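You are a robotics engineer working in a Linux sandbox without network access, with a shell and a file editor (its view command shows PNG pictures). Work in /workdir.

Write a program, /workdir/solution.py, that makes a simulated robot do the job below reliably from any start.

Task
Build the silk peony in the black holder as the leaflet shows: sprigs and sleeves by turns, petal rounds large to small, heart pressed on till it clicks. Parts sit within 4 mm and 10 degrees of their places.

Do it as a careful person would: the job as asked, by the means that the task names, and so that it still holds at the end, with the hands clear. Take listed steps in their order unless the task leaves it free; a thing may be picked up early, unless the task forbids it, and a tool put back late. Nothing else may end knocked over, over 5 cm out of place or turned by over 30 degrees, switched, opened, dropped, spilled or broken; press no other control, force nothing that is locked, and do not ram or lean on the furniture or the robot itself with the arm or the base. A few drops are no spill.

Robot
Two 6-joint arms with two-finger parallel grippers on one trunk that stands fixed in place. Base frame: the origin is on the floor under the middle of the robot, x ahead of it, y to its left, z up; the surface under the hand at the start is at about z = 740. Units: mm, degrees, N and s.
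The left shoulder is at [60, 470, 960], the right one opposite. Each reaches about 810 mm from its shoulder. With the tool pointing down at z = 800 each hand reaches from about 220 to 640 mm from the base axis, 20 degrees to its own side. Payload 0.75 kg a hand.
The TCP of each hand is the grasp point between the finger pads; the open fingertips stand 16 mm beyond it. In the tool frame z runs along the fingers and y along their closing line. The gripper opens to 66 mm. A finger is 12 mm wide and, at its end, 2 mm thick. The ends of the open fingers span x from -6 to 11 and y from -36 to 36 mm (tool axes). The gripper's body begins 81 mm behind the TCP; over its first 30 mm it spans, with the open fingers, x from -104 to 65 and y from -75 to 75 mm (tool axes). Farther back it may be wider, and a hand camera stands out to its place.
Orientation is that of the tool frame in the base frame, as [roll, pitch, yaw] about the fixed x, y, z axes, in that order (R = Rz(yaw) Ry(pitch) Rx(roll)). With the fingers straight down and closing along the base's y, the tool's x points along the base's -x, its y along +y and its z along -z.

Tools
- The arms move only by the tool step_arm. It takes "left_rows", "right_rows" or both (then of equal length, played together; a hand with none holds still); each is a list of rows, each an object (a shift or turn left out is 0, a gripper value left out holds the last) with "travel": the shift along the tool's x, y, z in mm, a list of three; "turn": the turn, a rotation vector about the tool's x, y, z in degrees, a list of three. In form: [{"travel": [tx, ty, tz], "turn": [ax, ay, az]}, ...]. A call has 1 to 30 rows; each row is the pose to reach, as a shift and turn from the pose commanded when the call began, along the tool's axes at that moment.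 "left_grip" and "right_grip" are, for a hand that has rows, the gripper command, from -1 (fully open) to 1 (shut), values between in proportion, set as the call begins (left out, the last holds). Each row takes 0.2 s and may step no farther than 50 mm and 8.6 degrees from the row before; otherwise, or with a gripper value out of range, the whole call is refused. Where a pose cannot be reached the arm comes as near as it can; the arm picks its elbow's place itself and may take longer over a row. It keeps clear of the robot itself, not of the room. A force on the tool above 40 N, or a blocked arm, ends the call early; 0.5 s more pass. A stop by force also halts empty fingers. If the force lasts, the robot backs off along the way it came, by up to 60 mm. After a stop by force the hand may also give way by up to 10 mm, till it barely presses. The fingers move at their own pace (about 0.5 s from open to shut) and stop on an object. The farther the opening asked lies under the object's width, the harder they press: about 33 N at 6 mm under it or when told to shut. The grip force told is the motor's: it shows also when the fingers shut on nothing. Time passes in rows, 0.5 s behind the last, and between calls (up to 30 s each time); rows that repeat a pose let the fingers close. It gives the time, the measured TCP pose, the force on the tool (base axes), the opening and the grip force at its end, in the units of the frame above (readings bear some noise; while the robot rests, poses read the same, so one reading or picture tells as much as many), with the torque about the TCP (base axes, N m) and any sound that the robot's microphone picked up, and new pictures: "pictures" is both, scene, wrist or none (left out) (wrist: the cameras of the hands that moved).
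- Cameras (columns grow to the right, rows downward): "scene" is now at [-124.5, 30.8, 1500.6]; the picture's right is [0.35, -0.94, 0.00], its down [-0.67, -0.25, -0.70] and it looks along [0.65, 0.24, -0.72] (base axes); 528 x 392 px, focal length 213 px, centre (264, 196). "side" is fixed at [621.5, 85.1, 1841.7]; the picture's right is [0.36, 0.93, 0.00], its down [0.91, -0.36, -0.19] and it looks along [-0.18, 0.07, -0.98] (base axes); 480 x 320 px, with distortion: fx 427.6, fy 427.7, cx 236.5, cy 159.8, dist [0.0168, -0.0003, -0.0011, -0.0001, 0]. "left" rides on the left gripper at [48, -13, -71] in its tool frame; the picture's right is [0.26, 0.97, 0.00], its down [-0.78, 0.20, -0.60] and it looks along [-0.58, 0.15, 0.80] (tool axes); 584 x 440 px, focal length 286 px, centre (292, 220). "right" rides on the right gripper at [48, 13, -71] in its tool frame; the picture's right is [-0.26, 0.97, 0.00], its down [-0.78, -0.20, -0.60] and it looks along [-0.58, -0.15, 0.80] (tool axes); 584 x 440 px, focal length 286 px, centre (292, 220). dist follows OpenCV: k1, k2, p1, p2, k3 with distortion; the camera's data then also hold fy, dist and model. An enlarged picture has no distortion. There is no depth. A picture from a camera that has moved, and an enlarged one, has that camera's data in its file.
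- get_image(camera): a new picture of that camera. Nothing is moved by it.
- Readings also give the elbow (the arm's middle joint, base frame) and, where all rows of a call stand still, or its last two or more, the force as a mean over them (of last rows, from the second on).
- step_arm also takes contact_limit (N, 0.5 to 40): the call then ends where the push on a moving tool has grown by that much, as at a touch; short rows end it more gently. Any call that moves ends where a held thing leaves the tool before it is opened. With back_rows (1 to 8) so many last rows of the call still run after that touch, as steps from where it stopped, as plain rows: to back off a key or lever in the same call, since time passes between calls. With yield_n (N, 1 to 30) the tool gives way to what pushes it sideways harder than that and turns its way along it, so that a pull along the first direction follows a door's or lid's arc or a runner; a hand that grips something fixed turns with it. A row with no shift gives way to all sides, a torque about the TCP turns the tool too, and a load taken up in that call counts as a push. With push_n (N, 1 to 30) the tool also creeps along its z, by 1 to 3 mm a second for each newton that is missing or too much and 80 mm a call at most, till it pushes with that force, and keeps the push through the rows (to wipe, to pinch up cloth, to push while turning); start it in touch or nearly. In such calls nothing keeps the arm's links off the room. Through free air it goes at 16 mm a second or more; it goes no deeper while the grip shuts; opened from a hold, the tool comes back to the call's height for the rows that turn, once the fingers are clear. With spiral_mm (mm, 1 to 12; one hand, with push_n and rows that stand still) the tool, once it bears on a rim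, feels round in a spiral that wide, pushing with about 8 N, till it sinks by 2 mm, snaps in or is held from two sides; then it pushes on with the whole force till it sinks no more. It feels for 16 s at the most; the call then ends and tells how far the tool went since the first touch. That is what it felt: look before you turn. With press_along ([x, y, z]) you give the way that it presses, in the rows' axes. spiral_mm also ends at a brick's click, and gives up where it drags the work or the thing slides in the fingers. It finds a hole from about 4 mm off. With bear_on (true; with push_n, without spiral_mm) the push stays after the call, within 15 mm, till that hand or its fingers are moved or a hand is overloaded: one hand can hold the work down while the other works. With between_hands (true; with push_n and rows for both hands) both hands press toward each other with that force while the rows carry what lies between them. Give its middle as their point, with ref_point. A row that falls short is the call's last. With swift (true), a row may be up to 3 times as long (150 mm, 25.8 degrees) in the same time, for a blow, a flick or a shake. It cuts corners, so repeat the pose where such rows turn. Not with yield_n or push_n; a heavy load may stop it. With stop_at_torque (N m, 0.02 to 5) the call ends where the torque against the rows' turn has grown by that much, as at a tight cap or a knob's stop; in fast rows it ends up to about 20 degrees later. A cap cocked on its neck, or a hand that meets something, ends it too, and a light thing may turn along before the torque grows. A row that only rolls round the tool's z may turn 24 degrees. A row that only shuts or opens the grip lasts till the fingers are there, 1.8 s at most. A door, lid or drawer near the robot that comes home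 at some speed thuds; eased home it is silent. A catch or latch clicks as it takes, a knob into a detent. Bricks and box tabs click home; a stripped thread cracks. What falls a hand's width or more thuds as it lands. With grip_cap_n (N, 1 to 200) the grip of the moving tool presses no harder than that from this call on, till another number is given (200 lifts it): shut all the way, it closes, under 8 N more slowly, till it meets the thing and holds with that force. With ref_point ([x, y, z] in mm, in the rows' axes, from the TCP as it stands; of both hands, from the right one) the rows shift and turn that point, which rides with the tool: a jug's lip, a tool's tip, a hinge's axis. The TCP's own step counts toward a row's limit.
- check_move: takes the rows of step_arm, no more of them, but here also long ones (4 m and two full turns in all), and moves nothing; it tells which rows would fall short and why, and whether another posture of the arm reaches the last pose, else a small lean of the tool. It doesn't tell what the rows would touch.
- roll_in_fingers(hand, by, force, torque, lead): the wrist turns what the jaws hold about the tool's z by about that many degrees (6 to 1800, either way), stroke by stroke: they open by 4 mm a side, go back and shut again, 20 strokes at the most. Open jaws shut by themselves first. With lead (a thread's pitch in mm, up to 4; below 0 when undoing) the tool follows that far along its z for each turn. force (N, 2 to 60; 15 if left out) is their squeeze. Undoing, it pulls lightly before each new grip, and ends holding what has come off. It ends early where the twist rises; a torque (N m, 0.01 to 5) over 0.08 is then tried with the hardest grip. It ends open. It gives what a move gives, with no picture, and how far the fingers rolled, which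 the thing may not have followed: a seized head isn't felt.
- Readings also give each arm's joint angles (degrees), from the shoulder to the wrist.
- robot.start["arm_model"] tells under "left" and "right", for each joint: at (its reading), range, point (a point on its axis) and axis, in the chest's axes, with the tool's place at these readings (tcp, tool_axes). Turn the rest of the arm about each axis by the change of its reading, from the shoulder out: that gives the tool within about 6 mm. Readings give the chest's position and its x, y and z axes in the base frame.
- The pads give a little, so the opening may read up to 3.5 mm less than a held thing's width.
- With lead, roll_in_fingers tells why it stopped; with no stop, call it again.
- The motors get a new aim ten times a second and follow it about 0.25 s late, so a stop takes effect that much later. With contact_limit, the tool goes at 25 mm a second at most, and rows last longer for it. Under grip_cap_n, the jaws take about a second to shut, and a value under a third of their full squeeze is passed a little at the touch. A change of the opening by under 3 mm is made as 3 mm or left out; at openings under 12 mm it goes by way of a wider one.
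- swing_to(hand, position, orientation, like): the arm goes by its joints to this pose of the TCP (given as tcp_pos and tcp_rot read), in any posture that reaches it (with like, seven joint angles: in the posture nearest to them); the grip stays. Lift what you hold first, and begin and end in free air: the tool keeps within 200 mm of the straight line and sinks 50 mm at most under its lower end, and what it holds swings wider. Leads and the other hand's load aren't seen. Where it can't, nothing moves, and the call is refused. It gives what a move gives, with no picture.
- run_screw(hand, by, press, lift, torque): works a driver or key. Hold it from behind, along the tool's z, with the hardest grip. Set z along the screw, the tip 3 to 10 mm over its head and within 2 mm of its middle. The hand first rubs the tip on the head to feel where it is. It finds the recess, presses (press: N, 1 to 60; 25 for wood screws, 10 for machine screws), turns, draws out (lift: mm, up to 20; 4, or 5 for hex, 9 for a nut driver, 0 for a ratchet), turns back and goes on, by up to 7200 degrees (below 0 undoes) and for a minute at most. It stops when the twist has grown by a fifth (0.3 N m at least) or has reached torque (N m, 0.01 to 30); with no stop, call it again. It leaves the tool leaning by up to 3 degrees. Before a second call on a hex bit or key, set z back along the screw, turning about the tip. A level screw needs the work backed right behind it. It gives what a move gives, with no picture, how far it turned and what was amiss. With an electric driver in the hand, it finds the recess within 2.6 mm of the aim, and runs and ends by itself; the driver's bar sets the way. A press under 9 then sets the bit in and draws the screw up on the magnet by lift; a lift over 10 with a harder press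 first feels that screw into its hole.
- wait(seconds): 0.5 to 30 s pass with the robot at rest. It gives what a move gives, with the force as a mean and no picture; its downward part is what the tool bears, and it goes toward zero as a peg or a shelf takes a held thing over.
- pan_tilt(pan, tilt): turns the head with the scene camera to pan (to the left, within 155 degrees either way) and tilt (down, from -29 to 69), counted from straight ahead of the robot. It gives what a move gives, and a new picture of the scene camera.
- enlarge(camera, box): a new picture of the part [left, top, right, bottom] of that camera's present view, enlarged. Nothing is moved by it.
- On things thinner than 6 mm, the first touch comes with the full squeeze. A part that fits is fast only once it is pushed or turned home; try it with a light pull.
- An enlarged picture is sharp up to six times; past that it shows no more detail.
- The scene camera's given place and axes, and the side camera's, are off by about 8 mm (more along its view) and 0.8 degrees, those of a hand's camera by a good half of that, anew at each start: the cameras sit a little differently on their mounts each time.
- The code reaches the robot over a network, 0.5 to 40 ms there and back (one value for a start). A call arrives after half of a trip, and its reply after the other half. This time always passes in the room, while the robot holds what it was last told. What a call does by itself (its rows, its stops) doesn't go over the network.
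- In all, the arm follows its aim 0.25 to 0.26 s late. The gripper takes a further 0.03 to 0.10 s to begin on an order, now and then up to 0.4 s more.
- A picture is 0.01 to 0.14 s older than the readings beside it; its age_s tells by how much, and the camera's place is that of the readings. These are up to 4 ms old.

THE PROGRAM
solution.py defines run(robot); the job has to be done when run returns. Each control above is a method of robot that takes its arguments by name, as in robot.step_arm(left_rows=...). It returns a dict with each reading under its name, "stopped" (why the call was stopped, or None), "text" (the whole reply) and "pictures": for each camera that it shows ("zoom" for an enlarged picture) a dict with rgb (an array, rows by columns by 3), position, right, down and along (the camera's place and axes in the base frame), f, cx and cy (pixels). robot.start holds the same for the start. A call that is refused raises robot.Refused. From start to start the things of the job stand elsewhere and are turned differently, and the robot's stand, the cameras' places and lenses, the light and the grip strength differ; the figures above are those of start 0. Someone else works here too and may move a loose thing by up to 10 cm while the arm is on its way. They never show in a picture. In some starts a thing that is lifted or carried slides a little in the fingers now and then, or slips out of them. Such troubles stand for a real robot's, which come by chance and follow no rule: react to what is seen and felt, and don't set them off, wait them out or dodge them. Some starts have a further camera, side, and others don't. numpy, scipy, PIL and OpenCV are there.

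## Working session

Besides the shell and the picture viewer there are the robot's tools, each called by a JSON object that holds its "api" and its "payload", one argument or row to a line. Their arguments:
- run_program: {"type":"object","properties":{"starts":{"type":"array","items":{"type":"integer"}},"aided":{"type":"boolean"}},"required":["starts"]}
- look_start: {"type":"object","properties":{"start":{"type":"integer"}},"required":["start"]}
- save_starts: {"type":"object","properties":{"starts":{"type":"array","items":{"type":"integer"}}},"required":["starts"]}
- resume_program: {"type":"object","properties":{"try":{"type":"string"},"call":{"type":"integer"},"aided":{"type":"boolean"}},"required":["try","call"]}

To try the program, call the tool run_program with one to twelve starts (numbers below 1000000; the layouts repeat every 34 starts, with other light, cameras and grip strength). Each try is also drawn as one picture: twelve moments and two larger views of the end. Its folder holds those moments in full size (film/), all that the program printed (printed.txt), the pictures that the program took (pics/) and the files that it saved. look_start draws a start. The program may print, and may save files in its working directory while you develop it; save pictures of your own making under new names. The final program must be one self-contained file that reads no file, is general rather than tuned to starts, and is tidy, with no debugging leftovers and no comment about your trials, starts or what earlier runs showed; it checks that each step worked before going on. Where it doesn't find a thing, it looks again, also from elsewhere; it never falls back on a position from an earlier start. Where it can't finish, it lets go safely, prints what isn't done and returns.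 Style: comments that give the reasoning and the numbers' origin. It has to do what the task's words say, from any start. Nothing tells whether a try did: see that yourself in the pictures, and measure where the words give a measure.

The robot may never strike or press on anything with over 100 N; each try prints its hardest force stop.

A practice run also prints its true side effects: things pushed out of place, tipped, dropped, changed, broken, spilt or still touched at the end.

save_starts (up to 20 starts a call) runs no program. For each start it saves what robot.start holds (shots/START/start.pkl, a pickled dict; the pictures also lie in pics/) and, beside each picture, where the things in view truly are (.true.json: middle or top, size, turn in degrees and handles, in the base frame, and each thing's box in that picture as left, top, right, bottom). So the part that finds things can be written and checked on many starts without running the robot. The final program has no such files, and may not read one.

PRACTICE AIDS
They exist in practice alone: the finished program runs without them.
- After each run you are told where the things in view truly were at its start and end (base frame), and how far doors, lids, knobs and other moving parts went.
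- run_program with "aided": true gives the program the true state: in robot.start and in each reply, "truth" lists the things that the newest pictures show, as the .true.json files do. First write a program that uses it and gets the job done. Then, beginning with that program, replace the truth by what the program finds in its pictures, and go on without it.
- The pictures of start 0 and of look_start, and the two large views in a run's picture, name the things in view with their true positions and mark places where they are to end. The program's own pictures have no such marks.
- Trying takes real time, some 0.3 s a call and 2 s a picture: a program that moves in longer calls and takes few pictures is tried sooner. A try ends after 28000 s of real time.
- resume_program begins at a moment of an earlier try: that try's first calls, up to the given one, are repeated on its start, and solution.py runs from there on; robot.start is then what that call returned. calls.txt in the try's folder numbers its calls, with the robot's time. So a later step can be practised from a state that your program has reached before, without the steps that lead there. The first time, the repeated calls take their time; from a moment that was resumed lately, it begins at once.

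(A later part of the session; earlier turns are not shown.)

```bash
cd /workdir; cat src/80_flower.py
```

```text
# ---------------------------------------------------------------- the flower

HOVER = 50      # this far above the tip, a camera level with the tip sees into a hub from 14 degrees below


class Florist(Bench):
    """The left hand threads, since the holder stands on its side; the right hand's camera guides it."""

    def __init__(self, robot):
        super().__init__(robot)
        self.ring = None                # top of the holder's bore
        self.leaves = None              # direction of the last sprig's leaves

    def mouth(self):
        """Where the next part has to go in."""
        return self.tip if self.done else self.ring

    def rims(self):
        """Height of the highest thing on the wire."""
        return max([top for _, _, top in self.flower()[1:]], default=SEATS[0])

    def depth(self, part, grasp):
        """How far the part is led in; it slides the rest."""
        if part.kind == "stem":         # the fingers stay 28 mm over the holder
            return 24
        if grasp.width > 15:            # fingers outside the part would wedge in the cup below as they open: 12 mm over its rim
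            return TIP - self.rims() + (PAD - grasp.foot) @ grasp.up - 12
        return min(TIP - SEATS[self.done - 1] - 4, 85)      # the wire stays 10 mm off the gripper's body

    def over(self, height):
        """From the mouth to the part, at this height of its way down. Over a far holder that way slants, to save reach."""
        slant = np.clip((reach("left", self.tip) - 625) / HOVER, 0, 0.33) if self.done else 0      # more would turn the elbow back
        return height * UP - slant * max(height - 10, 0) * self.left.outward(self.tip)

    def threading_pose(self, part, grasp, bend, staggered):
        """Yaw and axes with which the left hand can lead the part in, its elbow and wrist bent by that much at least."""
        out = azimuth_of(self.left.outward(self.tip))
        yaws = out + np.array(sorted(range(-180, 180, 15), key=abs))
        if part.kind == "sprig" and staggered and self.leaves is not None:      # the leaflet turns each sprig by 60 degrees
            yaws = grasp.yaw + self.leaves + 60 - part.yaw + np.array([0, 180])
        # A round's hub has 6 degrees of play on the wire. Some is spent on reach where the hand cannot lean more in the cup.
        cramped = bend < 35 and grasp.tilt == STEEPEST.get(part.width)
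        for askew, yaw in itertools.product((0, 4.5) if cramped else (0,), yaws):
            axes = grasp.upright(yaw, askew)
            ends = (self.left.solve(self.mouth() + self.over(height) - axes @ grasp.foot, axes) for height in (HOVER + 10, 10, -self.depth(part, grasp)))
            if all(joints is not None and min(joints[2] + 6, joints[4] + 10) > bend and abs(joints[[3, 5]]).max() < 190 - bend for joints in ends):
                return yaw, axes
        return None

    def threading_grasp(self, part, staggered=False):
        """The best way for the left hand to take the part where it stands and thread it; None if there is none."""
        grasps = list(itertools.islice(self.grasps(self.left, part, self.heights(part)), 150))
        for bend, grasp in itertools.product((42, 31), grasps):
            if self.threading_pose(part, grasp, bend, staggered):
                return grasp
        return None

    def at_turn(self, part):
        """The scene as it will be when the last part of this kind is wanted."""
        turns, later = {step: done for done, step in enumerate(STEPS)}, copy.copy(self)
        later.done = turns[part.kind, part.width]
        later.parts = [other for other in self.parts if turns.get((other.kind, other.width), later.done) >= later.done]
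        return later

    def set_aside(self, part, arms, apart=lambda moved: True):
        """Move a part out of the shared patch: to the right, or to where the left hand will get it at its turn."""
        later = self.at_turn(part)
        return self.relocate(part, lambda moved: apart(moved) and (reach("left", moved.top) > SPAN > reach("right", moved.top) + 100
                                                                   or later.threading_grasp(moved)), arms, False)

    def clear_round(self, part, within):
        """Set aside the nearest small part that is within so many mm of this one, if that can help to take this one."""
        near = sorted((other for other in self.parts if other is not part and part.distance(other) < within
                       and other.kind in ("sleeve", "calyx", "stamen", "heart")), key=part.distance)
        return (near and any(next(self.grasps(arm, part, self.heights(part, *near)), None) for arm in self.arms)
                and any(self.set_aside(other, self.arms, lambda moved: part.distance(moved) > 70) for other in near))

    def unblock(self, part):
        """One move that helps a part which cannot be fetched at its turn. False if there is none.

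        Parts only ever go from the right to the shared patch and on to the left, so this comes to an end."""
        if not any(next(self.grasps(arm, part, self.heights(part)), None) for arm in self.arms):
            return 0 < part.width < 122 and self.draw_near(part) or self.clear_round(part, 70)
        if self.set_aside(part, [self.left]):
            return True
        later = self.at_turn(part)
        crowd = sorted((other for other in later.parts if shared(other.top) and other.kind != "holder"), key=lambda other: other.top[0] + other.top[1] / 2)
        if next(later.grasps(self.right, part, later.heights(part)), None) and any(self.set_aside(other, [self.left]) for other in crowd):
            return True
        return not self.threading_grasp(part) and self.relocate(part, self.threading_grasp)

    def prepare(self):
        """Move what the growing flower would put out of reach, while the table's middle is still open."""
        def blocked(part):
            later = self.at_turn(part)
            return not (later.threading_grasp(part) or later.relocation(part, later.threading_grasp))

        for _ in range(20):
            parts = sorted((part for part in self.parts if part.kind not in ("holder", "stem")), key=lambda part: reach("left", part.top))
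            if not any(blocked(part) and not log("blocked", part) and self.unblock(part) for part in parts):
                break

    def fetch(self, kind, width):
        """Get such a part into the left hand, clearing it and bringing it within reach as needed."""
        if not self.find(kind, width):
            self.search(kind, width)
        for _ in range(8):
            parts = sorted(self.find(kind, width), key=lambda part: reach("left", part.top))
            if not any(map(self.advance, parts)) and not any(map(self.unblock, parts)):
                break
            if self.held:
                return
        raise Trouble(f"the {Part(kind, UP, width=width)} " + ("cannot be reached" if parts else "is not in sight"))

    def advance(self, part):
        """One move toward having the part in the left hand. False if there is none."""
        if part.kind == "sprig" and self.clear_round(part, 9):
            return True                 # it may have stood on a leaf
        for staggered in (True, False) if part.kind == "sprig" else (False,):
            if grasp := self.threading_grasp(part, staggered):
                self.take(self.left, part, grasp)
                return True
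            if self.relocate(part, lambda moved: self.threading_grasp(moved, staggered)):
                return True
        return False

    def lane(self):
        """Points round the way from the waiting part to the mouth."""
        return np.concatenate([circle(self.mouth() + self.over(height), 14, 8) for height in np.linspace(-10, HOVER + 8, 7)])

    def watch_poses(self):
        """Two postures of the right arm, up to 80 degrees apart, whose camera has the mouth and the part in clear view."""
        arm, room_at, mouth, found = self.right, self.room_for(self.right), self.mouth(), {}
        # It looks down into the bore, and among the anthers; else up into the hub, as far as the rims leave the tip in sight.
        rise = {"stem": 180, "stamen": 100, "heart": 100}.get(self.held[1].kind, -20 if self.rims() < TIP - 20 else 0)
        for azimuth in range(10, 130, 5):
            for distance, tilt, swing in itertools.product((205, 230, 260, 300), (78, 66), (0, -12, 12, -22, 22)):
                axes = lean(azimuth + swing, tilt - np.degrees(np.arctan2(max(rise, 0), distance)))
                eye = mouth + rise * UP - distance * heading(azimuth)
                joints = arm.solve(eye - axes @ arm.camera_on_hand(arm.errors)[0], axes)
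                if (joints is not None and joints[1] < 62 and joints[2] > 32 and joints[4] > 20     # a stretched arm sticks
                        and arm.sees(joints, self.lane(), 8) and room_at(joints)[0] > 30):
                    found[azimuth] = joints, distance
                    break
        pairs = [(a, b) for a, b in itertools.combinations(found, 2) if b - a >= 35]
        if not pairs:
            raise Trouble("the right hand finds no place to watch from")
        random = np.random.default_rng(self.setbacks)
        pair = min(pairs, key=lambda pair: abs(pair[1] - pair[0] - 80) + sum(found[a][1] for a in pair) / 4 + 30 * self.setbacks * random.uniform())
        log("watch", [(a, found[a][1]) for a in pair])
        return sorted((found[a][0] for a in pair), key=lambda joints: norm(joints - arm.joints()))

    def sight(self):
        """Where the left hand has to bring its grasp's foot, for the part to meet the mouth.

        Both are in the same pictures, so the watching camera's own errors cancel."""
        _, part, grasp = self.held
        arm, mouth, views, feet, mouths, ends = self.right, self.mouth(), [], [], [], []
        arm.set_opening(66)
        for joints in self.watch_poses():
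            self.travel(arm, joints)
            for _ in range(4):          # a rising arm ends up to 35 mm low
                miss = arm.approach(np.zeros(3), *true_chain(arm.side, joints, arm.errors)[:2])
                log("watching", miss, arm.sees(arm.joints(), self.lane()))
                if norm(miss) < 12 and arm.sees(arm.joints(), self.lane()):
                    break
            views.append(view := arm.look(mouth + self.over(HOVER) / 2, 105))
            feet.append(foot := self.left.point(grasp.foot))        # the waiting arm creeps by a millimetre or two
            mouths.append(find_end(view, arm.white, "wire", mouth, 12) if self.done else
                          match_hole(view, arm.white, Part("holder", mouth), 15, mouth))
            ends.append(find_end(view, arm.white, part.kind, foot, 15) if part.kind in ENDS else
                        match_hole(view, arm.white, part, 26, foot))
            dump("foot", foot, mouth, str(part))
        if any(pixel is None for pixel in mouths):
            raise Trouble(f"the place for the {part} is not in sight")
        if any(pixel is None for pixel in ends):
            raise Trouble(f"the underside of the {part} is not in sight")
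        seen, seen_miss = triangulate(views, mouths)
        for view, pixel, foot in zip(views, mouths, feet):
            view.place = seen - view.ray(pixel) * norm(seen - view.place) - foot
        offset, miss = triangulate(views, ends)
        log("sight", part, "mouth", seen - mouth, round(seen_miss, 2), "end", offset, round(miss, 2))
        if miss > 1 or seen_miss > 6:
            raise Trouble(f"the two views of the {part} disagree")
        self.tip = at_height(seen, TIP)
        if part.kind == "stem":
            self.ring = at_height(seen, mouth[2])
        return seen - offset

    def sink(self, offset, aim, by, axes=None):
        """Lower the left hand's command by so much and steer its point offset over aim. Gives what that then lacks to aim."""
        self.left.approach(offset, at_height(aim, self.left.point(offset)[2] - max(by, 0)), axes, pace=4)
        return aim - self.left.point(offset)

    def line_up(self, offset, aim, axes, tolerance):
        """Come down to just above aim, and straight over it."""
        for height in (34, 22, 14, 9, 6, 4):
            self.sink(offset, aim + self.over(height), self.left.point(offset)[2] - aim[2] - height, axes if height > 10 else None)
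        lack = aim - self.left.point(offset)
        for count in range(14):
            if norm(lack[:2]) < tolerance and lack[2] > -3:
                break
            lack = self.sink(offset, aim, min(-lack[2] - 1.5, 0.8))
        log("above", count, lack)
        return lack

    def enter(self, foot, aim, axes):
        """Bring the foot 4 mm past aim. False if it came to rest there instead."""
        # The 2.2 mm tip finds the 5 mm hole from 1.4 mm off, as the stem finds the bore; most of that is kept for errors of sight.
        lack = self.line_up(foot, aim, axes, 0.45)
        for _ in range(int((12 - lack[2]) / 2.5) + 1):      # the joints' friction alone may hold the hand back by 7 mm
            lack = self.sink(foot, aim, 2.5)
            log("enter", lack, self.left.value("wrist_force"))
            if lack[2] > 4:
                return norm(lack[:2]) < 3       # else it has slid down beside the wire
        return False

    def thread(self):
        """Lead the held stem into the holder, or the held part onto the wire, and let go."""
        arm, part, grasp = self.held
        poses = (self.threading_pose(part, grasp, bend, staggered) for staggered in (True, False) for bend in (40, 29, 22))
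        yaw, axes = next(filter(None, poses), (None, None))
        if yaw is None:
            raise Trouble(f"the {part} cannot be held over its place")
        self.travel(arm, arm.solve(self.mouth() + self.over(HOVER + 10) - axes @ grasp.foot, axes))
        for height in (HOVER + 3, HOVER):
            arm.approach(grasp.foot, self.mouth() + self.over(height), axes)
        aim, self.link.clicked = self.sight(), False
        if not self.enter(grasp.foot, aim, axes) and not self.link.clicked:
            arm.leave(HOVER * UP)
            raise Trouble(f"the {part} did not go in")
        depth, slope = self.depth(part, grasp), (self.ring - self.tip) / (TIP - self.ring[2]) * [1, 1, 0]     # the stem may lean
        lack = aim - arm.point(grasp.foot)
        for _ in range(int(depth / 12) + 2):
            if lack[2] < depth - 3:
                lack = self.sink(grasp.foot, aim + slope * lack[2], min(depth - lack[2] - 1, 12))
        log("led", depth, aim - arm.point(grasp.foot))
        if part.kind == "sprig":
            self.leaves = part.yaw + yaw - grasp.yaw
        if part.kind == "heart":
            self.press(grasp.foot, aim, axes)
        self.done += 1
        if part.kind == "stem":
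            self.let_go(grasp.opening, 30 * UP - 70 * heading(yaw))
        else:
            self.let_go(grasp.width + (6 if grasp.width > 15 else 8), (TIP + 40 - arm.point(PAD)[2]) * UP)

    def confirm(self):
        """The scene camera must show a hub where the last part belongs, not the bare wire; else that step is undone."""
        self.park_both()
        done, view = self.done, self.scene_view(at_height(self.tip, SEATS[self.done - 1]), 140)
        dump("portrait", Rec.n, self.scene, self.white, self.tip, self.ring, SEATS[self.done - 1])
        blue = Colours(view.rgb, self.white).blue
        while self.done:
            top = self.ring + (self.tip - self.ring) * (SEATS[self.done - 1] - self.ring[2]) / (TIP - self.ring[2])
            line = top + np.arange(-12, 12, 0.5)[:, None] * unit(np.cross(top - view.place, UP))
            width = 0.5 * (ndimage.map_coordinates(blue, view.pixel(line).T[::-1], order=1) < -0.12).sum()
            log("confirm", STEPS[self.done - 1], width)
            if width > 8:               # hubs are green or gold and 11 mm wide or more, the wire is 4; all round them has more blue
                break
            self.done -= 1
        if self.done < done:
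            raise Trouble(f"the {STEPS[self.done][0]} is not in its place")

    def petals_shown(self):
        """The share of the watching camera's picture of the tip that the petals fill."""
        return Colours(self.right.look(self.tip, 105).rgb, self.right.white)["pink"].mean()

    def press(self, foot, aim, axes):
        """Push the heart home, harder and harder, till it clicks.

        It catches only if it is straight, so the fingers keep hold, and the soft wrist is turned against the load."""
        arm = self.left
        for _ in range(36):             # a newton a step; push fits take up to 25 N, and the robot stops at 40
            if self.link.clicked or norm(arm.value("wrist_force")) > 37:
                break
            lack = self.sink(foot, aim, 2.5, axes)
            log("press", lack, arm.value("wrist_force"), round(arm.command[0][2] - arm.read()[0][2]), turn_of(arm.pose()[1] @ axes.T))
        # Ease off with the stem upright. If nothing was heard, a light pull tells: a heart that is fast lifts the flower.
        before, goal = self.petals_shown(), aim + self.ring - self.tip
        goal[2] = arm.point(foot)[2] + (1 if self.link.clicked else 7)
        for _ in range(36):
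            if arm.point(foot)[2] < goal[2]:
                lack = arm.approach(foot, at_height(goal, arm.point(foot)[2] + 3), axes)
        log("eased", lack, goal - arm.point(foot), self.petals_shown() - before)
        if not self.link.clicked and self.petals_shown() < before + 0.03:       # 7 mm make about 0.06
            raise Trouble("the heart did not click")

    def set_down(self):
        """Put what a hand holds, if anything, on the nearest free place."""
        if self.held:
            place = self.free_place(*self.held, lambda moved: True, True)
            if place is None:
                raise Trouble(f"there is no place to put the {self.held[1]} down")
            self.put(*place)

    def recover(self):
        """Get the hands clear and see anew how things stand."""
        if not self.holds():
            self.held = None
        for arm in self.arms:
            if not (self.held and arm is self.held[0]):
                arm.load = arm.load[:0]
                arm.set_opening(np.clip(arm.opening() + 10, 22, 66))        # it may have shut on something
            if arm.point(PAD)[2] < TABLE + 60:
                arm.leave(75 * UP)
            elif self.done and norm((arm.point(PAD) - self.tip)[:2]) < 40 and arm.point(PAD)[2] < TIP + 40:
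                arm.leave((TIP + 55 - arm.point(PAD)[2]) * UP)      # up along the wire
            arm.settle()
        if self.done:
            self.confirm()
        if self.room:
            self.survey(self.scene_views())
        # A new grip may do better, above all on the five-sided heart, which can sit askew in the fingers.
        if self.held and (self.held[0] is self.right or self.held[1].kind == "heart" or self.setbacks % 2 == 0):
            self.set_down()

    def step(self):
        if not self.done:
            if not self.find("holder"):
                raise Trouble("the holder is not in sight")
            self.ring = self.find("holder")[0].top
            self.tip = at_height(self.ring, TIP)
        if not self.held:
            if not self.done:
                self.prepare()
            self.fetch(*STEPS[self.done])
        self.thread()
        self.confirm()

    def attempt(self, action):
        """Up to eight tries, each after a new look at things."""
        for self.setbacks in range(8):
            try:
                if self.setbacks:
                    self.recover()
                return action()
            except (Trouble, self.robot.Refused) as trouble:
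                log("TROUBLE", trouble)
                last = trouble
        raise Trouble(last)

    def give_up(self):
        """Put down what is held and take the hands away, as far as that still works."""
        for action in (self.recover, self.set_down, self.park_both):
            try:
                action()
            except (Trouble, self.robot.Refused) as trouble:
                print(f"While letting go: {trouble}.")


def run(robot):
    florist = Florist(robot)
    try:
        florist.attempt(florist.calibrate)
        for _ in range(2 * len(STEPS)):     # a step that is found undone is done again, but not for ever
            florist.attempt(florist.step)
            if florist.done == len(STEPS):
                print("The peony is built, and its heart has clicked home.")
                return
        raise Trouble("parts keep coming off")
    except Trouble as trouble:
        florist.give_up()
        print(f"Not finished: {trouble}. Still to go on:", ", ".join(str(Part(kind, UP, width=width)) for kind, width in STEPS[florist.done:]))
```

```bash
cd /workdir; cat src/70_job.py
```

```text
# ----------------------------------------------------------------- the table

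class Bench:
    """Seeing and moving things on the table."""

    def __init__(self, robot):
        self.link, self.robot = Link(robot), robot
        self.left, self.right = Arm(self.link, "left"), Arm(self.link, "right")
        self.arms = [self.left, self.right]
        self.scene = self.white = self.room = None
        self.parts = []                     # what stands on the table
        self.tip, self.done = None, 0       # the wire's tip, and how many of the steps are done
        self.held = None                    # arm, part and grasp
        self.setbacks = 0                   # within the present step

    def find(self, kind, width=0):
        return [part for part in self.parts if part.kind == kind and part.width == width]

    def flower(self):
        """What the stem and the parts on it take up, as in Part.discs. A sprig may point any way."""
        discs = [(self.tip, 8, TIP + 10)] if self.done else []
        for (kind, width), seat in list(zip(STEPS, SEATS))[1:self.done]:
            _, radius, top = Part(kind, seat * UP, width=width).discs()[-1]
            discs.append((self.tip, FLOWER_RADIUS if kind == "sprig" else radius, top))
        return discs

    def heights(self, *without):
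        return self.room.heights([disc for part in self.parts if part not in without for disc in part.discs()] + self.flower())

    def other(self, arm):
        return self.right if arm is self.left else self.left

    def room_for(self, arm, heights=None):
        return clearance(arm, self.other(arm), heights or self.heights())

    def travel(self, arm, joints, heights=None):
        corners = None if joints is None else plan_path(arm.joints(), joints, self.room_for(arm, heights))
        log("travel", arm.side, joints, corners and len(corners))
        if corners is None:
            raise Trouble(f"the {arm.side} arm has no free way")
        arm.follow(corners)

    def park(self, arm):
        """Out of the scene camera's view of the table, and out of the other arm's way."""
        joints = arm.solve(np.array([290, -520 * MIRROR[arm.side], 1080.0]), lean(-10 * MIRROR[arm.side], 10))
        if self.room is None:               # the hands start far above the table
            arm.follow([joints])
        elif abs(arm.joints() - joints).max() > 8:
            self.travel(arm, joints)

    def park_both(self):
        for arm in self.arms:
            self.park(arm)

    def scene_view(self, point, width):
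        box = enlarge_box(View(self.robot.start["pictures"]["scene"], *self.scene), point, width)
        return View(self.robot.enlarge(camera="scene", box=box)["pictures"]["zoom"], *self.scene)

    def scene_views(self):
        self.park_both()
        return [self.scene_view(np.array([x, y, TABLE]), 400) for y in (-360, -80, 200, 480) for x in (370, 640)]

    def flower_outline(self):
        return cylinder(self.tip, max(radius for _, radius, _ in self.flower()) + 6, TABLE + 45, TIP + 10) if self.done else None

    def survey(self, views):
        survey = Survey(views, self.white, self.flower_outline())
        hidden = [part for part in self.parts if self.done and survey.hides(part)]      # they are taken to be still there
        self.parts, self.room = survey.parts + hidden, Room(survey)
        # A calyx that lies on a sprig shows only in part, and so passes for one sleeve too many.
        sleeves, sprigs = self.find("sleeve"), self.find("sprig")
        if len(sleeves) > STEPS[self.done:].count(("sleeve", 0)) and sprigs and not self.find("calyx"):
            min(sleeves, key=lambda part: min(norm(part.top - sprig.top) for sprig in sprigs)).kind = "calyx"
        log("survey", [(str(p), p.top.round().tolist()) for p in self.parts], len(hidden))

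    def search(self, kind, width):
        """Look for such a part with the hands' cameras, all round the holder: the flower hides some table from the head."""
        marks = circle(at_height(self.tip, TABLE), 170, 8)
        for arm in self.arms:
            arm.set_opening(66)
            for joints in study_poses(arm, marks, 10):
                if not self.find(kind, width) and self.room_for(arm)(joints)[0] > 35:
                    self.travel(arm, joints)
                    view = arm.look()
                    view.covered = arm.covered
                    seen = Survey([view], arm.white, self.flower_outline()).parts
                    log("search", [(str(p), p.top.round().tolist()) for p in seen])
                    self.parts += [part for part in seen if (part.kind, part.width) == (kind, width)]
            self.park(arm)

    def calibrate(self):
        """The readings are degrees off. The hubs, seen from many postures and by the scene camera, tell by how much."""
        told = self.scene = told_pose(self.link.move("pan_tilt", pan=8, tilt=47)["pictures"]["scene"])
        tiles = self.scene_views()
        self.white = table_colour(tiles)
        self.survey(tiles)
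        studies = []
        for arm in self.arms:
            views = []
            for joints in study_poses(arm, [part.top for part in self.parts if part.kind in ("round", "holder", "sprig")], 14):
                self.travel(arm, joints)
                views.append(arm.look())
            self.park(arm)
            arm.covered, arm.corners = find_fingers(arm, views)
            for view in views:
                view.covered = arm.covered
            arm.white = table_colour(views)
            studies.append((views, arm.white))
        # First only the rounds and the holder, which cannot be mistaken for each other; then every hole, close to its place.
        for window, kinds in ((60, ("round", "holder")), (9, ("round", "holder", "sprig", "calyx", "sleeve"))):
            parts = [part for part in self.parts if part.kind in kinds]
            sightings = [[(number, pixel - view.centre, view.focal, view.joints) for view in views for number, part in enumerate(parts)
                          if views is tiles or norm(view.place - part.top) < 450
                          if (pixel := find_hole(view, white, part, 9 if views is tiles else window)) is not None]
                         for views, white in studies + [(tiles, self.white)]]
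            if min(map(len, sightings)) < 8:
                raise Trouble("too few hubs were seen to calibrate the arms")
            values, miss = adjust(self.arms, told, parts, sightings)
            self.scene = told[0] + values[36:39], turn(values[39:42]) @ told[1]
            for arm, errors, (views, _) in zip(self.arms, values[:36].reshape(2, 18), studies):
                arm.errors = errors
                for view in views:
                    view.place, view.axes = arm.camera(view.joints)
            for view in tiles:
                view.place, view.axes = self.scene
            self.survey(tiles)
        log("calibrated", miss, list(map(len, sightings)), values[:42])
        for part, top in zip(parts, values[42:].reshape(-1, 3)):
            twin = min(self.find(part.kind, part.width), key=lambda other: norm(other.top - top))
            if norm(twin.top - top) < 14 and top[2] > twin.top[2] - 2.5:        # else it was another part's hole
                twin.top = top

    def fits(self, arm, grasp, heights, elbow):
        """Whether the arm gets to the grasp and out again, its elbow bent by that much at least, touching nothing."""
        joints = arm.solve(grasp.tcp, grasp.axes)
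        return (joints is not None and joints[2] > elbow and joints[1] < JOINT_HIGH[1] - (elbow - JOINT_LOW[2]) / 4
                and (grasp.tcp - HAND * grasp.axes[:, 2])[0] > 258      # check_move refuses low wrists nearer than 250
                and heights.gap(grasp.tcp + finger_points(grasp.opening + 1) @ grasp.axes.T, exact=True) > 0.5
                and heights.gap(arm_points(arm, joints, BODY))[0] > 8
                and arm.solve(grasp.tcp + 45 * UP - 8 * arm.outward(grasp.tcp), grasp.axes) is not None)

    def grasps(self, arm, part, heights, elbows=(36, 22)):
        """The ways in which the arm can take the part, best first."""
        out = azimuth_of(arm.outward(part.top))
        if part.lying():                  # leaning back, so that a quarter turn forward sets it upright
            halves = (0, 180) if part.kind == "sleeve" else (0,)
            options = [(abs(tilt + 30) / 10, azimuth_of(part.axis) + half, tilt) for half in halves for tilt in (-30, -15, 0, 15, 30)]
        else:
            yaws = [(0, out + swing) for swing in range(-180, 180, 15)]
            if part.kind == "sprig":        # the fingers must come down between the leaves
                yaws = [(abs(skew) / 12, part.yaw + half + skew) for half in (0, 180) for skew in range(-40, 41, 10)]
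            options = [(cost + abs(tilt - 18) / 8, yaw, tilt) for cost, yaw in yaws for tilt in (-25, -12, 0, 10, 18, 24, 30, *range(34, 56, 3))
                       if tilt <= STEEPEST.get(part.width, 43)]
        random = np.random.default_rng(self.setbacks)       # what has failed is not tried in just the same way again
        options.sort(key=lambda option: option[0] + abs(wrap(option[1] - out)) / 45 + min(self.setbacks, 1) * random.uniform())
        if reach(arm.side, part.top) < SPAN + 30:
            for elbow, (_, yaw, tilt) in itertools.product(elbows, options):
                if self.fits(arm, grasp := Grasp(part, yaw, tilt), heights, elbow):
                    yield grasp

    def come_down(self, arm, offset, point, axes, tolerance):
        """Ever shorter steps, all downward and outward: joints that never reverse keep their lag, so the last is exact."""
        out, pushes = arm.outward(point), []
        for height in (28, 18, 11, 6, 3, 1, 0, 0, 0, 0):
            goal = point + height * (UP - 0.2 * out)
            goal[2] = min(goal[2], arm.point(offset)[2])
            arm.approach(offset, goal, axes if height > 10 else None, pace=4)
            miss = point - arm.point(offset)
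            pushes.append(arm.value("wrist_force")[2])
            if height < 4 and miss[2] > -0.8 and norm(miss[:2]) < tolerance + max(miss[2], 0) / 3:      # each correction lets it sag
                break
            if height < 15 and pushes[-1] > max(np.median(pushes[:3]), 3) + 6:       # sinking joints read 3 N or more; this is a touch
                break
        log("down", miss, turn_of(arm.pose()[1] @ axes.T), np.array(pushes))
        return miss

    def inspect(self, arm, part, views):
        """Set the part's place, and how a small one lies, by close pictures from two sides."""
        top, axis, miss = None, UP, np.inf
        if part.kind in PROFILE:
            top, axis, miss = fit_outline(views, arm.white, part)
            log("outline", part, top, axis, miss)
        if miss > 0.45 and not part.lying():        # no outline of its own, or one that merges with a neighbour's
            pixels = [match_hole(view, arm.white, part, 26 if part.width else 18, part.top) for view in views]
            if all(pixel is not None for pixel in pixels):
                (top, miss), axis = triangulate(views, pixels), UP
        if miss > 2.5 or top is None:
            raise Trouble(f"the {part} is not where it was")
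        log("inspect", part, top, top - part.top, miss)
        # The depth is the least sure, but the table, the 8 mm pin board and the stem's rest are level and of known height.
        level, height = None, top[2] - 2 * miss
        if axis[2] > 0.99:
            axis, level = UP, TABLE + HUB_HEIGHT[part.kind] + 8 * (height > TABLE + HUB_HEIGHT[part.kind] + 4)
        elif abs(axis[2]) < 0.25 and part.kind == "stem":
            axis, level = heading(azimuth_of(axis)), STEM_REST if top[2] > STEM_REST - 6 else TABLE + 5.5
        elif abs(axis[2]) < 0.14 and part.kind == "sleeve":
            axis, level = heading(azimuth_of(axis)), TABLE + 5.5 + 8 * (top[2] > TABLE + 9.5)
        if level and height < level + (10 if part.kind == "stem" else 3.5):
            top = views[-1].on_level(views[-1].pixel(top), level)
        part.top, part.axis = top, axis

    def first_look(self, arm, part, grasp, heights):
        """A posture above the grasp and to its side, so that this view and the one from just above it give the depth."""
        hand = np.r_[BODY, finger_points(grasp.opening)]
        needed = np.concatenate([circle(part.top - part.axis * HUB_HEIGHT[part.kind] * share, 14, 8) for share in (0, 0.5, 1)])
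        for aside, up, back in itertools.product((50, -50, 30, -30, 0), (100, 70), (25, 0, 50, -25, 75)):
            joints = arm.solve(grasp.tcp + up * UP - back * heading(grasp.yaw) + aside * grasp.axes[:, 1], grasp.axes)
            if joints is not None and arm.sees(joints, needed) and heights.gap(arm_points(arm, joints, hand))[0] > 20:
                return joints
        return arm.solve(grasp.tcp + 45 * UP - 8 * arm.outward(part.top), grasp.axes)

    def take(self, arm, part, grasp):
        """Look at the part closely, grip it and lift it. False if it lies otherwise than the grasp was meant for."""
        self.park(self.other(arm))
        heights, out = self.heights(), arm.outward(part.top)
        arm.set_opening(grasp.opening)
        self.travel(arm, self.first_look(arm, part, grasp, heights), heights)
        middle, width = part.top - part.axis * HUB_HEIGHT[part.kind] / 2, max(75, 50 + 1.4 * HUB_HEIGHT[part.kind])
        views = [arm.look(middle, width + 20)]
        arm.approach(grasp.offset, grasp.point + 42 * UP - 8 * out, grasp.axes)
        if not arm.sees(arm.joints(), circle(part.top, 6, 8)):      # the camera sits 13 mm aside: let it look between the fingers
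            arm.approach(grasp.offset, grasp.point + 42 * UP + 0.45 * arm.mount[0][1] * grasp.axes[:, 1], grasp.axes)
        views.append(arm.look(middle, width))
        axis = part.axis
        self.inspect(arm, part, views)
        if abs(axis @ part.axis) < 0.7:
            return False
        grasp = Grasp(part, azimuth_of(part.axis * np.sign(part.axis @ heading(grasp.yaw))) if part.lying() else grasp.yaw, grasp.tilt)
        tolerance = min((grasp.opening - grasp.width) / 6, 1.8)
        if self.come_down(arm, grasp.offset, grasp.point, grasp.axes, tolerance)[2] > 2.2:      # a joint gave way: once more
            arm.leave(45 * UP - 10 * out)
            self.come_down(arm, grasp.offset, grasp.point, grasp.axes, 1.5 * tolerance)
        arm.set_opening(0, grip_cap_n=grasp.force)
        # The fingers have centred it; along their other axes it sits where it stood.
        tcp, axes = arm.pose()
        grasp.up = unit(axes.T @ grasp.axes @ grasp.up * [1, 0, 1])
        grasp.foot = axes.T @ (grasp.tcp + grasp.axes @ grasp.foot - tcp) * [1, 0, 1]
        log("gripped", part, arm.opening(), grasp.yaw, grasp.tilt, grasp.up, grasp.foot)
        if not -4 < arm.opening() - grasp.width < 2:
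            raise Trouble(f"the {part} was not gripped")
        self.parts.remove(part)
        self.held = arm, part, grasp
        arm.load = (np.concatenate([circle(at_height(middle, z), radius, 12) for middle, radius, top in part.discs()[::2]
                                    for z in (top, grasp.point[2] - 4)]) - tcp) @ axes
        arm.leave(75 * UP - 12 * out)
        if not self.holds():
            raise Trouble(f"the {part} did not stay in the fingers")
        return True

    def holds(self):
        return self.held is not None and self.held[0].opening() > 4

    def let_go(self, opening, away):
        arm = self.held[0]
        arm.set_opening(opening)
        log("opened", opening, arm.opening())
        self.held, arm.load = None, arm.load[:0]
        arm.leave(away)

    def free_place(self, arm, part, grasp, wanted, passing):
        """The part as it would stand on the handiest bare spot that is wanted, and the yaw of the hand that puts it there.

        The spot is in the left hand's reach if the part is passing, else outside the shared patch."""
        chart, heights = self.room.chart, self.heights()
        room = cv2.distanceTransform(np.uint8(self.room.spare & (heights.exact == TABLE)), cv2.DIST_L2, 5)
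        spots = chart.points[::9, ::9].reshape(-1, 3) * [1, 1, 0] + TABLE * UP
        far = np.maximum(reach(arm.side, spots), reach("left", spots) * passing)
        usable = (far < SPAN - 10) & (passing | ~shared(spots)) & (room[chart.index(spots)] > 20)
        spots, far = spots[usable], far[usable]
        cost = norm(spots - part.top) / 3 + 2 * np.maximum(0, far - 560) + 6 * np.maximum(0, 45 - room[chart.index(spots)])
        options, refused = [], []
        for swing in range(-180, 180, 15):
            askew = abs(wrap(grasp.yaw + swing - azimuth_of((spots - SHOULDER[arm.side]).T)))
            free = np.all([room[chart.index(spots + middle)] > radius + 6 for middle, radius, _ in part.moved(0 * UP, swing).discs()], 0)
            options += [(cost[k] + askew[k], k, swing) for k in np.flatnonzero(free & (askew < (181 if part.lying() else 80)))]
        for _, k, swing in sorted(options):
            moved, turned = part.moved(spots[k], swing), swing * (part.kind == "sprig" or part.lying())
            if any(turned == other and norm(spots[k] - spot) < 20 for spot, other in refused):
                continue
            if self.fits(arm, Grasp(moved, grasp.yaw + swing, grasp.tilt), heights, 32):
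                if wanted(moved):
                    return moved, grasp.yaw + swing
                refused.append((spots[k], turned))
        return None

    def put(self, moved, yaw):
        """Set the held part down in that place."""
        arm, part, grasp = self.held
        goal, out = Grasp(moved, yaw, grasp.tilt), arm.outward(moved.top)
        axes = goal.axes if moved.lying() else grasp.upright(yaw)
        point = goal.tcp + goal.axes @ goal.foot
        self.travel(arm, arm.solve(point + 45 * UP - 8 * out - axes @ grasp.foot, axes))
        self.come_down(arm, grasp.foot, point, axes, 4)
        part.top, part.yaw, part.axis = moved.top, moved.yaw, moved.axis
        self.parts.append(part)
        self.let_go(grasp.opening, 75 * UP - 12 * out)

    def relocation(self, part, wanted, arms=None, passing=True):
        """Arm, grasp, place and yaw that bring the part to a free place that is wanted; None if none of the arms can."""
        for arm in arms or sorted(self.arms, key=lambda arm: reach(arm.side, part.top)):
            least = -90
            for grasp in itertools.islice(self.grasps(arm, part, self.heights(part)), 100):
                if grasp.tilt > least:          # only a hand that leans more gets farther
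                    if place := self.free_place(arm, part, grasp, wanted, passing):
                        return arm, grasp, *place
                    least = grasp.tilt + 8
        return None

    def relocate(self, part, *wishes):
        """False if there is no way. True if the part was moved, or was found to lie otherwise than was thought."""
        if plan := self.relocation(part, *wishes):
            arm, grasp, moved, yaw = plan
            log("relocate", part, arm.side, part.top, moved.top, yaw)
            if self.take(arm, part, grasp):
                self.put(moved, yaw)
        return plan is not None

    def draw_near(self, part):
        """Lift a cup whose hub is out of reach by its nearest petal, and set it down closer. False if neither hand can."""
        heights, radius = self.heights(part), part.width / 2
        for arm, far, aside, tilt in itertools.product(sorted(self.arms, key=lambda arm: reach(arm.side, part.top)),
                                                       (70, 50, 30), (0, 20, -20, 40, -40, 55, -55), (25, 35, 45)):
            # One finger goes inside the cup and one outside, 9 mm down its wall, which slopes like the hand.
            out = arm.outward(part.top)
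            way, grasp = -heading(azimuth_of(out) + aside), Grasp(part, azimuth_of(out), tilt)
            grasp.axes, grasp.opening = grasp.axes @ turn([0, 0, 90 * MIRROR[arm.side]]), 24
            point = at_height(part.top - out * (radius - 4), TABLE + CUP_HEIGHT[part.width] - 9)
            grasp.tcp, end = point - grasp.axes @ PAD, copy.copy(grasp)
            end.tcp = grasp.tcp + far * way
            lane = np.concatenate([circle(part.top + way * along, radius + 4) for along in range(20, far + 11, 10)])
            if (heights.exact[heights.chart.index(lane)] == TABLE).all() and all(self.fits(arm, pose, heights, 22) for pose in (grasp, end)):
                log("draw", part, arm.side, part.top, far, aside, tilt)
                self.park(self.other(arm))
                arm.set_opening(grasp.opening)
                self.travel(arm, arm.solve(grasp.tcp + 45 * UP - 8 * out, grasp.axes))
                self.come_down(arm, PAD, point, grasp.axes, 2)
                arm.set_opening(0, grip_cap_n=8)
                log("pinched", arm.opening(), arm.value("grip_force"), arm.value("wrist_force"))
                log("look", arm.look(part.top, 110) and "")
                arm.leave(30 * UP - 6 * out)
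                arm.approach(PAD, point + far * way + 30 * UP - 8 * out, grasp.axes)
                log("look", arm.look(part.top + far * way + 20 * UP, 110) and "")
                self.come_down(arm, PAD, point + far * way + UP, grasp.axes, 4)
                arm.set_opening(grasp.opening)
                part.top = part.top + far * way
                log("look", arm.look(part.top, 110) and "")
                arm.leave(60 * UP - 30 * out)
                return True
        return False
```

```bash
cd /workdir; cat src/50_room.py; cat src/10_base.py; cat src/dev_head.py
```

```text
# ---------------------------------------------------------- keeping the hands clear

PAD = np.array([3.7, 0.0, 15.3])        # middle of the fingertips' 10 mm wide end, as the hand cameras show it
FLOWER_RADIUS = 72                      # half a sprig
SPAN = 720                              # how far from its shoulder a leaning hand still takes things off the table


def reach(side, points):
    return norm((points - SHOULDER[side])[..., :2])


def shared(points):
    """Whether both hands get there. That patch is small, and all parts from the right have to pass through it."""
    return np.maximum(reach("left", points), reach("right", points)) < SPAN


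def finger_points(opening):
    """Points on the fingers, which widen by 16 and 12 degrees and thicken from 10 mm behind their ends on."""
    return np.array([[x, way * (opening / 2 + thick), PAD[2] - back] for back in (0, 3, 6, 10, 15, 20, 27, 35, 45, 55)
                     for x in np.linspace(-1.4 - 0.29 * back, 8.9 + 0.22 * back, 4)
                     for thick in (0, 2.5 + 0.35 * max(0, back - 10)) for way in (-1, 1)])


# The gripper's body is a cross: the fingers' rail along y, and a narrower part along x.
BODY = np.array([[x, y, z] for x in np.linspace(-104, 65, 8) for y in np.linspace(-75, 75, 7) for z in (-81, -112, -145)
                 if abs(y) < 30 or abs(x) < 35] + [[48, -13, -62], [48, 13, -62]])


def arm_points(arm, joints, hand):
    """The hand's points (tool axes) and points round the forearm in the base frame, for each set of joint angles."""
    tcp, axes, wrist, elbow = true_chain(arm.side, np.atleast_2d(joints), arm.errors)
    spine = wrist[:, None] + (elbow - wrist)[:, None] * np.linspace(0, 0.8, 9)[:, None]
    forearm = (spine[:, :, None] + 40 * np.r_[np.eye(3), -np.eye(3)]).reshape(len(tcp), -1, 3)
    return np.concatenate([tcp[:, None] + hand @ axes.transpose(0, 2, 1), forearm], 1)


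class Room:
    """How high things stand on the table, cell by cell of the survey's chart."""

    def __init__(self, survey):
        self.chart = chart = survey.chart
        colours = survey.colours
        bare = survey.open & (colours.strength < 0.14) & (colours.light > -0.7)
        even = (abs(colours.blue - colours.red) < 0.08) & (ndimage.gaussian_gradient_magnitude(colours.light, 1.5) < 0.02)
        self.table = chart.outline(chart.points[tuple(blobs(~grown(~(bare & even), 6), 1)[0].T)])
        # Things may be put where there is no wood, even under a part. The table's edge shows up to 25 mm too near.
        wood = ~grown(~grown(~grown(~(colours["wood"] & survey.open), 1), 13), 12)
        self.spare = ~grown(~self.table, 25) & ~wood
        other = self.table & survey.open & ~bare
        for part in survey.parts:
            for middle, radius, top in part.discs():
                other &= ~chart.outline(cylinder(middle, radius + 5, TABLE, top + 4), survey.eye)
        # Bare wood is the flat pin board or the stem's rest; what else is there is taken to be 40 mm high.
        self.fixed = np.where(grown(~grown(~other, 2), 3), TABLE + 9, TABLE)
        self.fixed[other & grown(~grown(~(other & ~colours["wood"]), 5), 20)] = TABLE + 40
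        for cells in blobs(survey.paper, 3000):
            sheet = np.zeros(chart.shape, bool)
            sheet[tuple(cells.T)] = True
            sheet &= self.table[np.maximum(sheet.argmax(0) - 15, 0), np.arange(chart.shape[1])]      # it stands on the table
            if (colours.strength[sheet] > 0.3).sum() > 0.004 * sheet.sum():   # printed, so no wall: 235 mm high, leaning back a little
                self.fixed = np.maximum(self.fixed, TABLE + np.minimum(5 * np.cumsum(sheet, 0) * sheet, 235))
        self.fixed[[0, -1]] = self.fixed[:, [0, -1]] = TABLE

    def heights(self, discs):
        heights = self.fixed.astype(np.float32)
        for middle, radius, top in discs:
            mask = self.chart.outline(circle(middle, radius))
            heights[mask] = np.maximum(heights[mask], top)
        return Heights(self.chart, heights)


class Heights:
    def __init__(self, chart, heights):
        self.chart, self.exact = chart, heights
        self.wide = cv2.dilate(heights, (disc(16) > 0.5).astype(np.uint8))     # nothing slips between points 25 mm apart

    def gap(self, points, exact=False):
        """Least height of the points over what stands below them, or distance from the robot's trunk."""
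        gaps = points[..., 2] - (self.exact if exact else self.wide)[self.chart.index(points)]
        trunk = np.maximum(points[..., 0] - 80, abs(points[..., 1]) - 300)
        beam = np.maximum(points[..., 0] - 140, points[..., 2] - 990)       # it carries the shoulders
        return np.min([gaps, trunk, beam], 0).min(-1)


def clearance(arm, other, heights):
    """A function that gives, for sets of joint angles, the arm's room to the things and to the other arm."""
    hand = np.r_[BODY, finger_points(arm.opening())[::5], arm.load]
    obstacle = cKDTree(arm_points(other, other.joints(), np.r_[BODY, finger_points(other.opening()), other.load])[0])

    def room_at(joints):
        points = arm_points(arm, joints, hand)
        return np.minimum(heights.gap(points), obstacle.query(points, distance_upper_bound=80)[0].min(-1) - 15)

    return room_at


def plan_path(start, goal, room_at):
    """Corners in joint space of a free way from start to goal, by random trees from both ends; None if none is found."""

    def advance(a, b):
        # A rising arm sags up to 20 mm under its command, so 35 mm are kept; near an end, where it is slow, less.
        joints = np.linspace(a, b, int(abs(b - a).max() / 2) + 2)
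        from_end = np.minimum(norm(joints[:, :3] - start[:3]), norm(joints[:, :3] - goal[:3]))
        free = (room_at(joints) > np.minimum(5 + 2 * from_end, 35)) | (from_end < 2.5)
        return b if free.all() else joints[max(0, free.argmin() - 2)]

    def grow(tree, target):
        way = min(tree, key=lambda way: norm((way[-1] - target) * weights))
        tree.append(way + [advance(way[-1], target)])
        return tree[-1]

    def shorten(way):
        corners = [way[0]]
        while len(way) > 1:
            way = way[next((k for k in range(len(way) - 1, 1, -1) if advance(way[0], way[k]) is way[k]), 1):]
            corners.append(way[0])
        return corners

    random, weights = np.random.default_rng(0), np.array([1, 1, 1, 0.3, 0.5, 0.2])
    if advance(start, goal) is goal:
        return [goal]
    trees, ways = ([[start]], [[goal]]), []
    for count in range(600):
        target = start + (goal - start) * random.uniform() + random.normal(size=6) * [15, 20, 20, 5, 10, 5]
        first = grow(trees[count % 2], np.clip(target, np.r_[JOINT_LOW[:4], 15, JOINT_LOW[5]], JOINT_HIGH))
        second = grow(trees[1 - count % 2], first[-1])
        if second[-1] is first[-1]:
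            ways.append(shorten(second + first[-2::-1] if count % 2 else first + second[-2::-1]))
            if len(ways) == 8:
                break
    return min(ways, key=lambda way: norm(np.diff(way, axis=0) * weights).sum())[1:] if ways else None


# -------------------------------------------------------------------- grasps

# Height of the fingertips over the part's underside, its width there, the opening to come down with, and the squeeze.
# The calyx's sepals leave only the top of its hub free, and a hard squeeze wedges the fingers on them. The stamen ring is held by its filaments.
GRIP = {"round": (3.8, 13, 21, 200), "sprig": (3.5, 13, 22, 200), "sleeve": (11, 11, 24, 200), "calyx": (8.5, 13, 18, 12),
        "stamen": (10, 21, 30, 10), "heart": (11, 16, 27, 200), "stem": (52, 11, 36, 200)}
STEEPEST = {70: 30, 84: 34, 98: 40, 122: 55}        # the most that fingers in a cup can lean without touching its rim; else 43
# The two smallest cups leave no room for fingers round their hubs. They are held by the rim, 9 mm up the fingers.
OUTSIDE = {42: (18, 40, 54, 10), 56: (22, 54, 66, 10)}


class Grasp:
    """The fingers close level, leaning by tilt toward yaw; their point offset (tool axes) comes to point."""

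    def __init__(self, part, yaw, tilt):
        self.yaw, self.tilt, self.axes = yaw, tilt, lean(yaw, tilt)
        self.height, self.width, self.opening, self.force = OUTSIDE.get(part.width, GRIP[part.kind])
        axis, self.point = part.axis, part.top - part.axis * (HUB_HEIGHT[part.kind] - self.height)
        if part.lying():                # the fingertips reach past its axis, as far as the table lets them
            self.offset = PAD - [0, 0, 5 if part.kind == "stem" and self.point[2] > STEM_REST - 4 else 2]
            if part.kind == "sleeve" and axis @ self.axes[:, 2] > 0:
                axis = -axis
        elif part.width in OUTSIDE:
            self.offset = PAD - [0, 0, 9]
        else:                           # the lower corner of a leaning fingertip stays close to that height
            drop = 0.7 if part.kind == "calyx" else 1.8
            self.offset = PAD + [np.sign(tilt) * np.clip(5.2 - drop / max(abs(np.sin(np.radians(tilt))), 0.1), 0, 3), 0, 0]
        self.tcp = self.point - self.axes @ self.offset
        self.up = unit(self.axes.T @ axis * [1, 0, 1])      # the part's axis and the middle of its underside, in tool axes
        self.foot = self.offset - self.up * self.height

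    def upright(self, yaw, askew=0):
        """Tool axes that hold the part upright, or leaning by askew with the hand."""
        return lean(yaw, np.degrees(np.arctan2(-self.up[0], -self.up[2])) + askew)


import copy
import itertools
import re

import cv2
import numpy as np
from scipy import ndimage
from scipy.optimize import least_squares
from scipy.spatial import cKDTree
from scipy.spatial.transform import Rotation

TABLE = 740.0
UP = np.array([0.0, 0.0, 1.0])


class Trouble(Exception):
    """A step that could not be done; the text says which and why."""


# ------------------------------------------------------------------ geometry

def turn(vector):
    """Rotation matrix (or matrices) of a rotation vector in degrees."""
    return Rotation.from_rotvec(np.array(vector, float), degrees=True).as_matrix()


def turn_of(matrix):
    return Rotation.from_matrix(matrix).as_rotvec(degrees=True)


def norm(vector):
    return np.linalg.norm(vector, axis=-1)


def unit(vector):
    return np.asarray(vector, float) / norm(vector)[..., None]


def heading(azimuth):
    return np.array([np.cos(np.radians(azimuth)), np.sin(np.radians(azimuth)), 0.0])


def azimuth_of(vector):
    return np.degrees(np.arctan2(vector[1], vector[0]))


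def wrap(angle, period=360.0):
    return (angle + period / 2) % period - period / 2


def at_height(point, z):
    return np.array([point[0], point[1], z], float)


def lean(yaw, tilt):
    """Tool axes with the fingers down and leaning toward the azimuth yaw, the hand camera behind them."""
    return turn([0, 0, yaw]) @ turn([0, -tilt, 0]) @ np.diag([-1.0, 1.0, -1.0])


# ---------------------------------------------------------------- kinematics
# Link lengths and joint ranges are those of robot.start["arm_model"]; the third of its seven joints is locked.

SHOULDER = {"left": np.array([60.0, 470.0, 960.0]), "right": np.array([60.0, -470.0, 960.0])}
MIRROR = {"left": -1.0, "right": 1.0}
UPPER_ARM = np.array([60.0, 0.0, 300.0])
FOREARM, HAND = 300.0, 200.0
FLANGE = np.array([[0, 0, 1.0], [0, 1, 0], [-1, 0, 0]])
# The elbow is straight at 11 degrees; 22 costs only 3 mm of reach and leaves room to correct.
JOINT_LOW = np.array([-165.0, -95.0, 22.0, -160.0, -100.0, -160.0])
JOINT_HIGH = np.array([165.0, 68.5, 160.0, 160.0, 120.0, 160.0])


def about(axis, angle):
    """Rotation matrices about a coordinate axis, for an array of angles."""
    cos, sin = np.cos(np.radians(angle)), np.sin(np.radians(angle))
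    i, j = (axis + 1) % 3, (axis + 2) % 3
    matrix = np.zeros(np.shape(angle) + (3, 3))
    matrix[..., axis, axis] = 1
    matrix[..., i, i] = matrix[..., j, j] = cos
    matrix[..., i, j], matrix[..., j, i] = -sin, sin
    return matrix


def forward(side, joints):
    """TCP, tool axes, wrist and elbow for one set of joint angles or for an array of them."""
    q, mirror = np.moveaxis(np.asarray(joints, float), -1, 0), MIRROR[side]
    axes = about(2, mirror * q[0]) @ about(1, q[1])
    elbow = SHOULDER[side] + axes @ UPPER_ARM
    axes = axes @ about(1, q[2] - 90)
    wrist = elbow + FOREARM * axes[..., 0]
    axes = axes @ about(0, mirror * q[3]) @ about(1, q[4]) @ about(0, mirror * q[5])
    return wrist + HAND * axes[..., 0], axes @ FLANGE, wrist, elbow


def inverse(side, tcp, axes, near=None):
    """Joint angles, elbow up; the wrist is bent down unless near asks otherwise. Too far gives a straight elbow."""
    mirror, upper = MIRROR[side], norm(UPPER_ARM)
    wrist = tcp - HAND * axes[:, 2] - SHOULDER[side]
    waist = azimuth_of(wrist)
    bend = np.arccos(np.clip((wrist @ wrist - upper ** 2 - FOREARM ** 2) / (2 * upper * FOREARM), -1, 1))
    kink = np.arctan2(UPPER_ARM[0], UPPER_ARM[2])
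    inner = np.arctan2(FOREARM * np.sin(bend), upper + FOREARM * np.cos(bend))
    shoulder = np.degrees(np.arctan2(norm(wrist[:2]), wrist[2]) - inner - kink)
    elbow = np.degrees(bend + kink)
    rest = (about(2, waist) @ about(1, shoulder + elbow - 90)).T @ axes @ FLANGE.T
    roll, pitch, spin = np.degrees([np.arctan2(rest[1, 0], -rest[2, 0]), np.arccos(np.clip(rest[0, 0], -1, 1)),
                                    np.arctan2(rest[0, 1], rest[0, 2])])
    plain = np.array([mirror * waist, shoulder, elbow, mirror * roll, pitch, mirror * spin])
    flipped = np.r_[plain[:3], wrap(plain[3] + 180), -pitch, wrap(plain[5] + 180)]
    if near is not None and norm(flipped - near) < norm(plain - near):
        return flipped
    return plain
import pickle, time, traceback
np.set_printoptions(precision=2, suppress=True, linewidth=220)
class Rec:
    n=0; t=0
    def __init__(s,robot): s.r=robot; s.start=robot.start; s.Refused=robot.Refused; dump('start',pack(robot.start))
    def __getattr__(s,name):
        def call(**k):
            r=getattr(s.r,name)(**k); Rec.n+=1; Rec.t=r.get('time',Rec.t)
            if 'heard' in r.get('text',''): log('HEARD',[l for l in r['text'].split('\n') if 'heard' in l])
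            dump(name,Rec.n,{a:b for a,b in k.items() if 'rows' not in a},pack(r)); return r
        return call
def log(*a):
    with open('log.txt','a') as f: f.write(f'{Rec.n} {Rec.t:.0f}s '+' '.join(str(x) for x in a)+'\n')
def pack(r):
    r=dict(r)
    r['pictures']={k:dict(v,rgb=cv2.imencode('.png',v['rgb'])[1].tobytes()) for k,v in r.get('pictures',{}).items()}
    return r
def dump(tag,*a):
    with open('data.pkl','ab') as f: pickle.dump((tag,)+a,f)
_view=Arm.view
def view(self,picture):
    v=_view(self,picture); dump('view',Rec.n,self.side,v.place,v.axes,self.white); return v
Arm.view=view
def guarded(f,robot):
    try: f(Rec(robot))
    except Exception: log(traceback.format_exc()[-900:])
```

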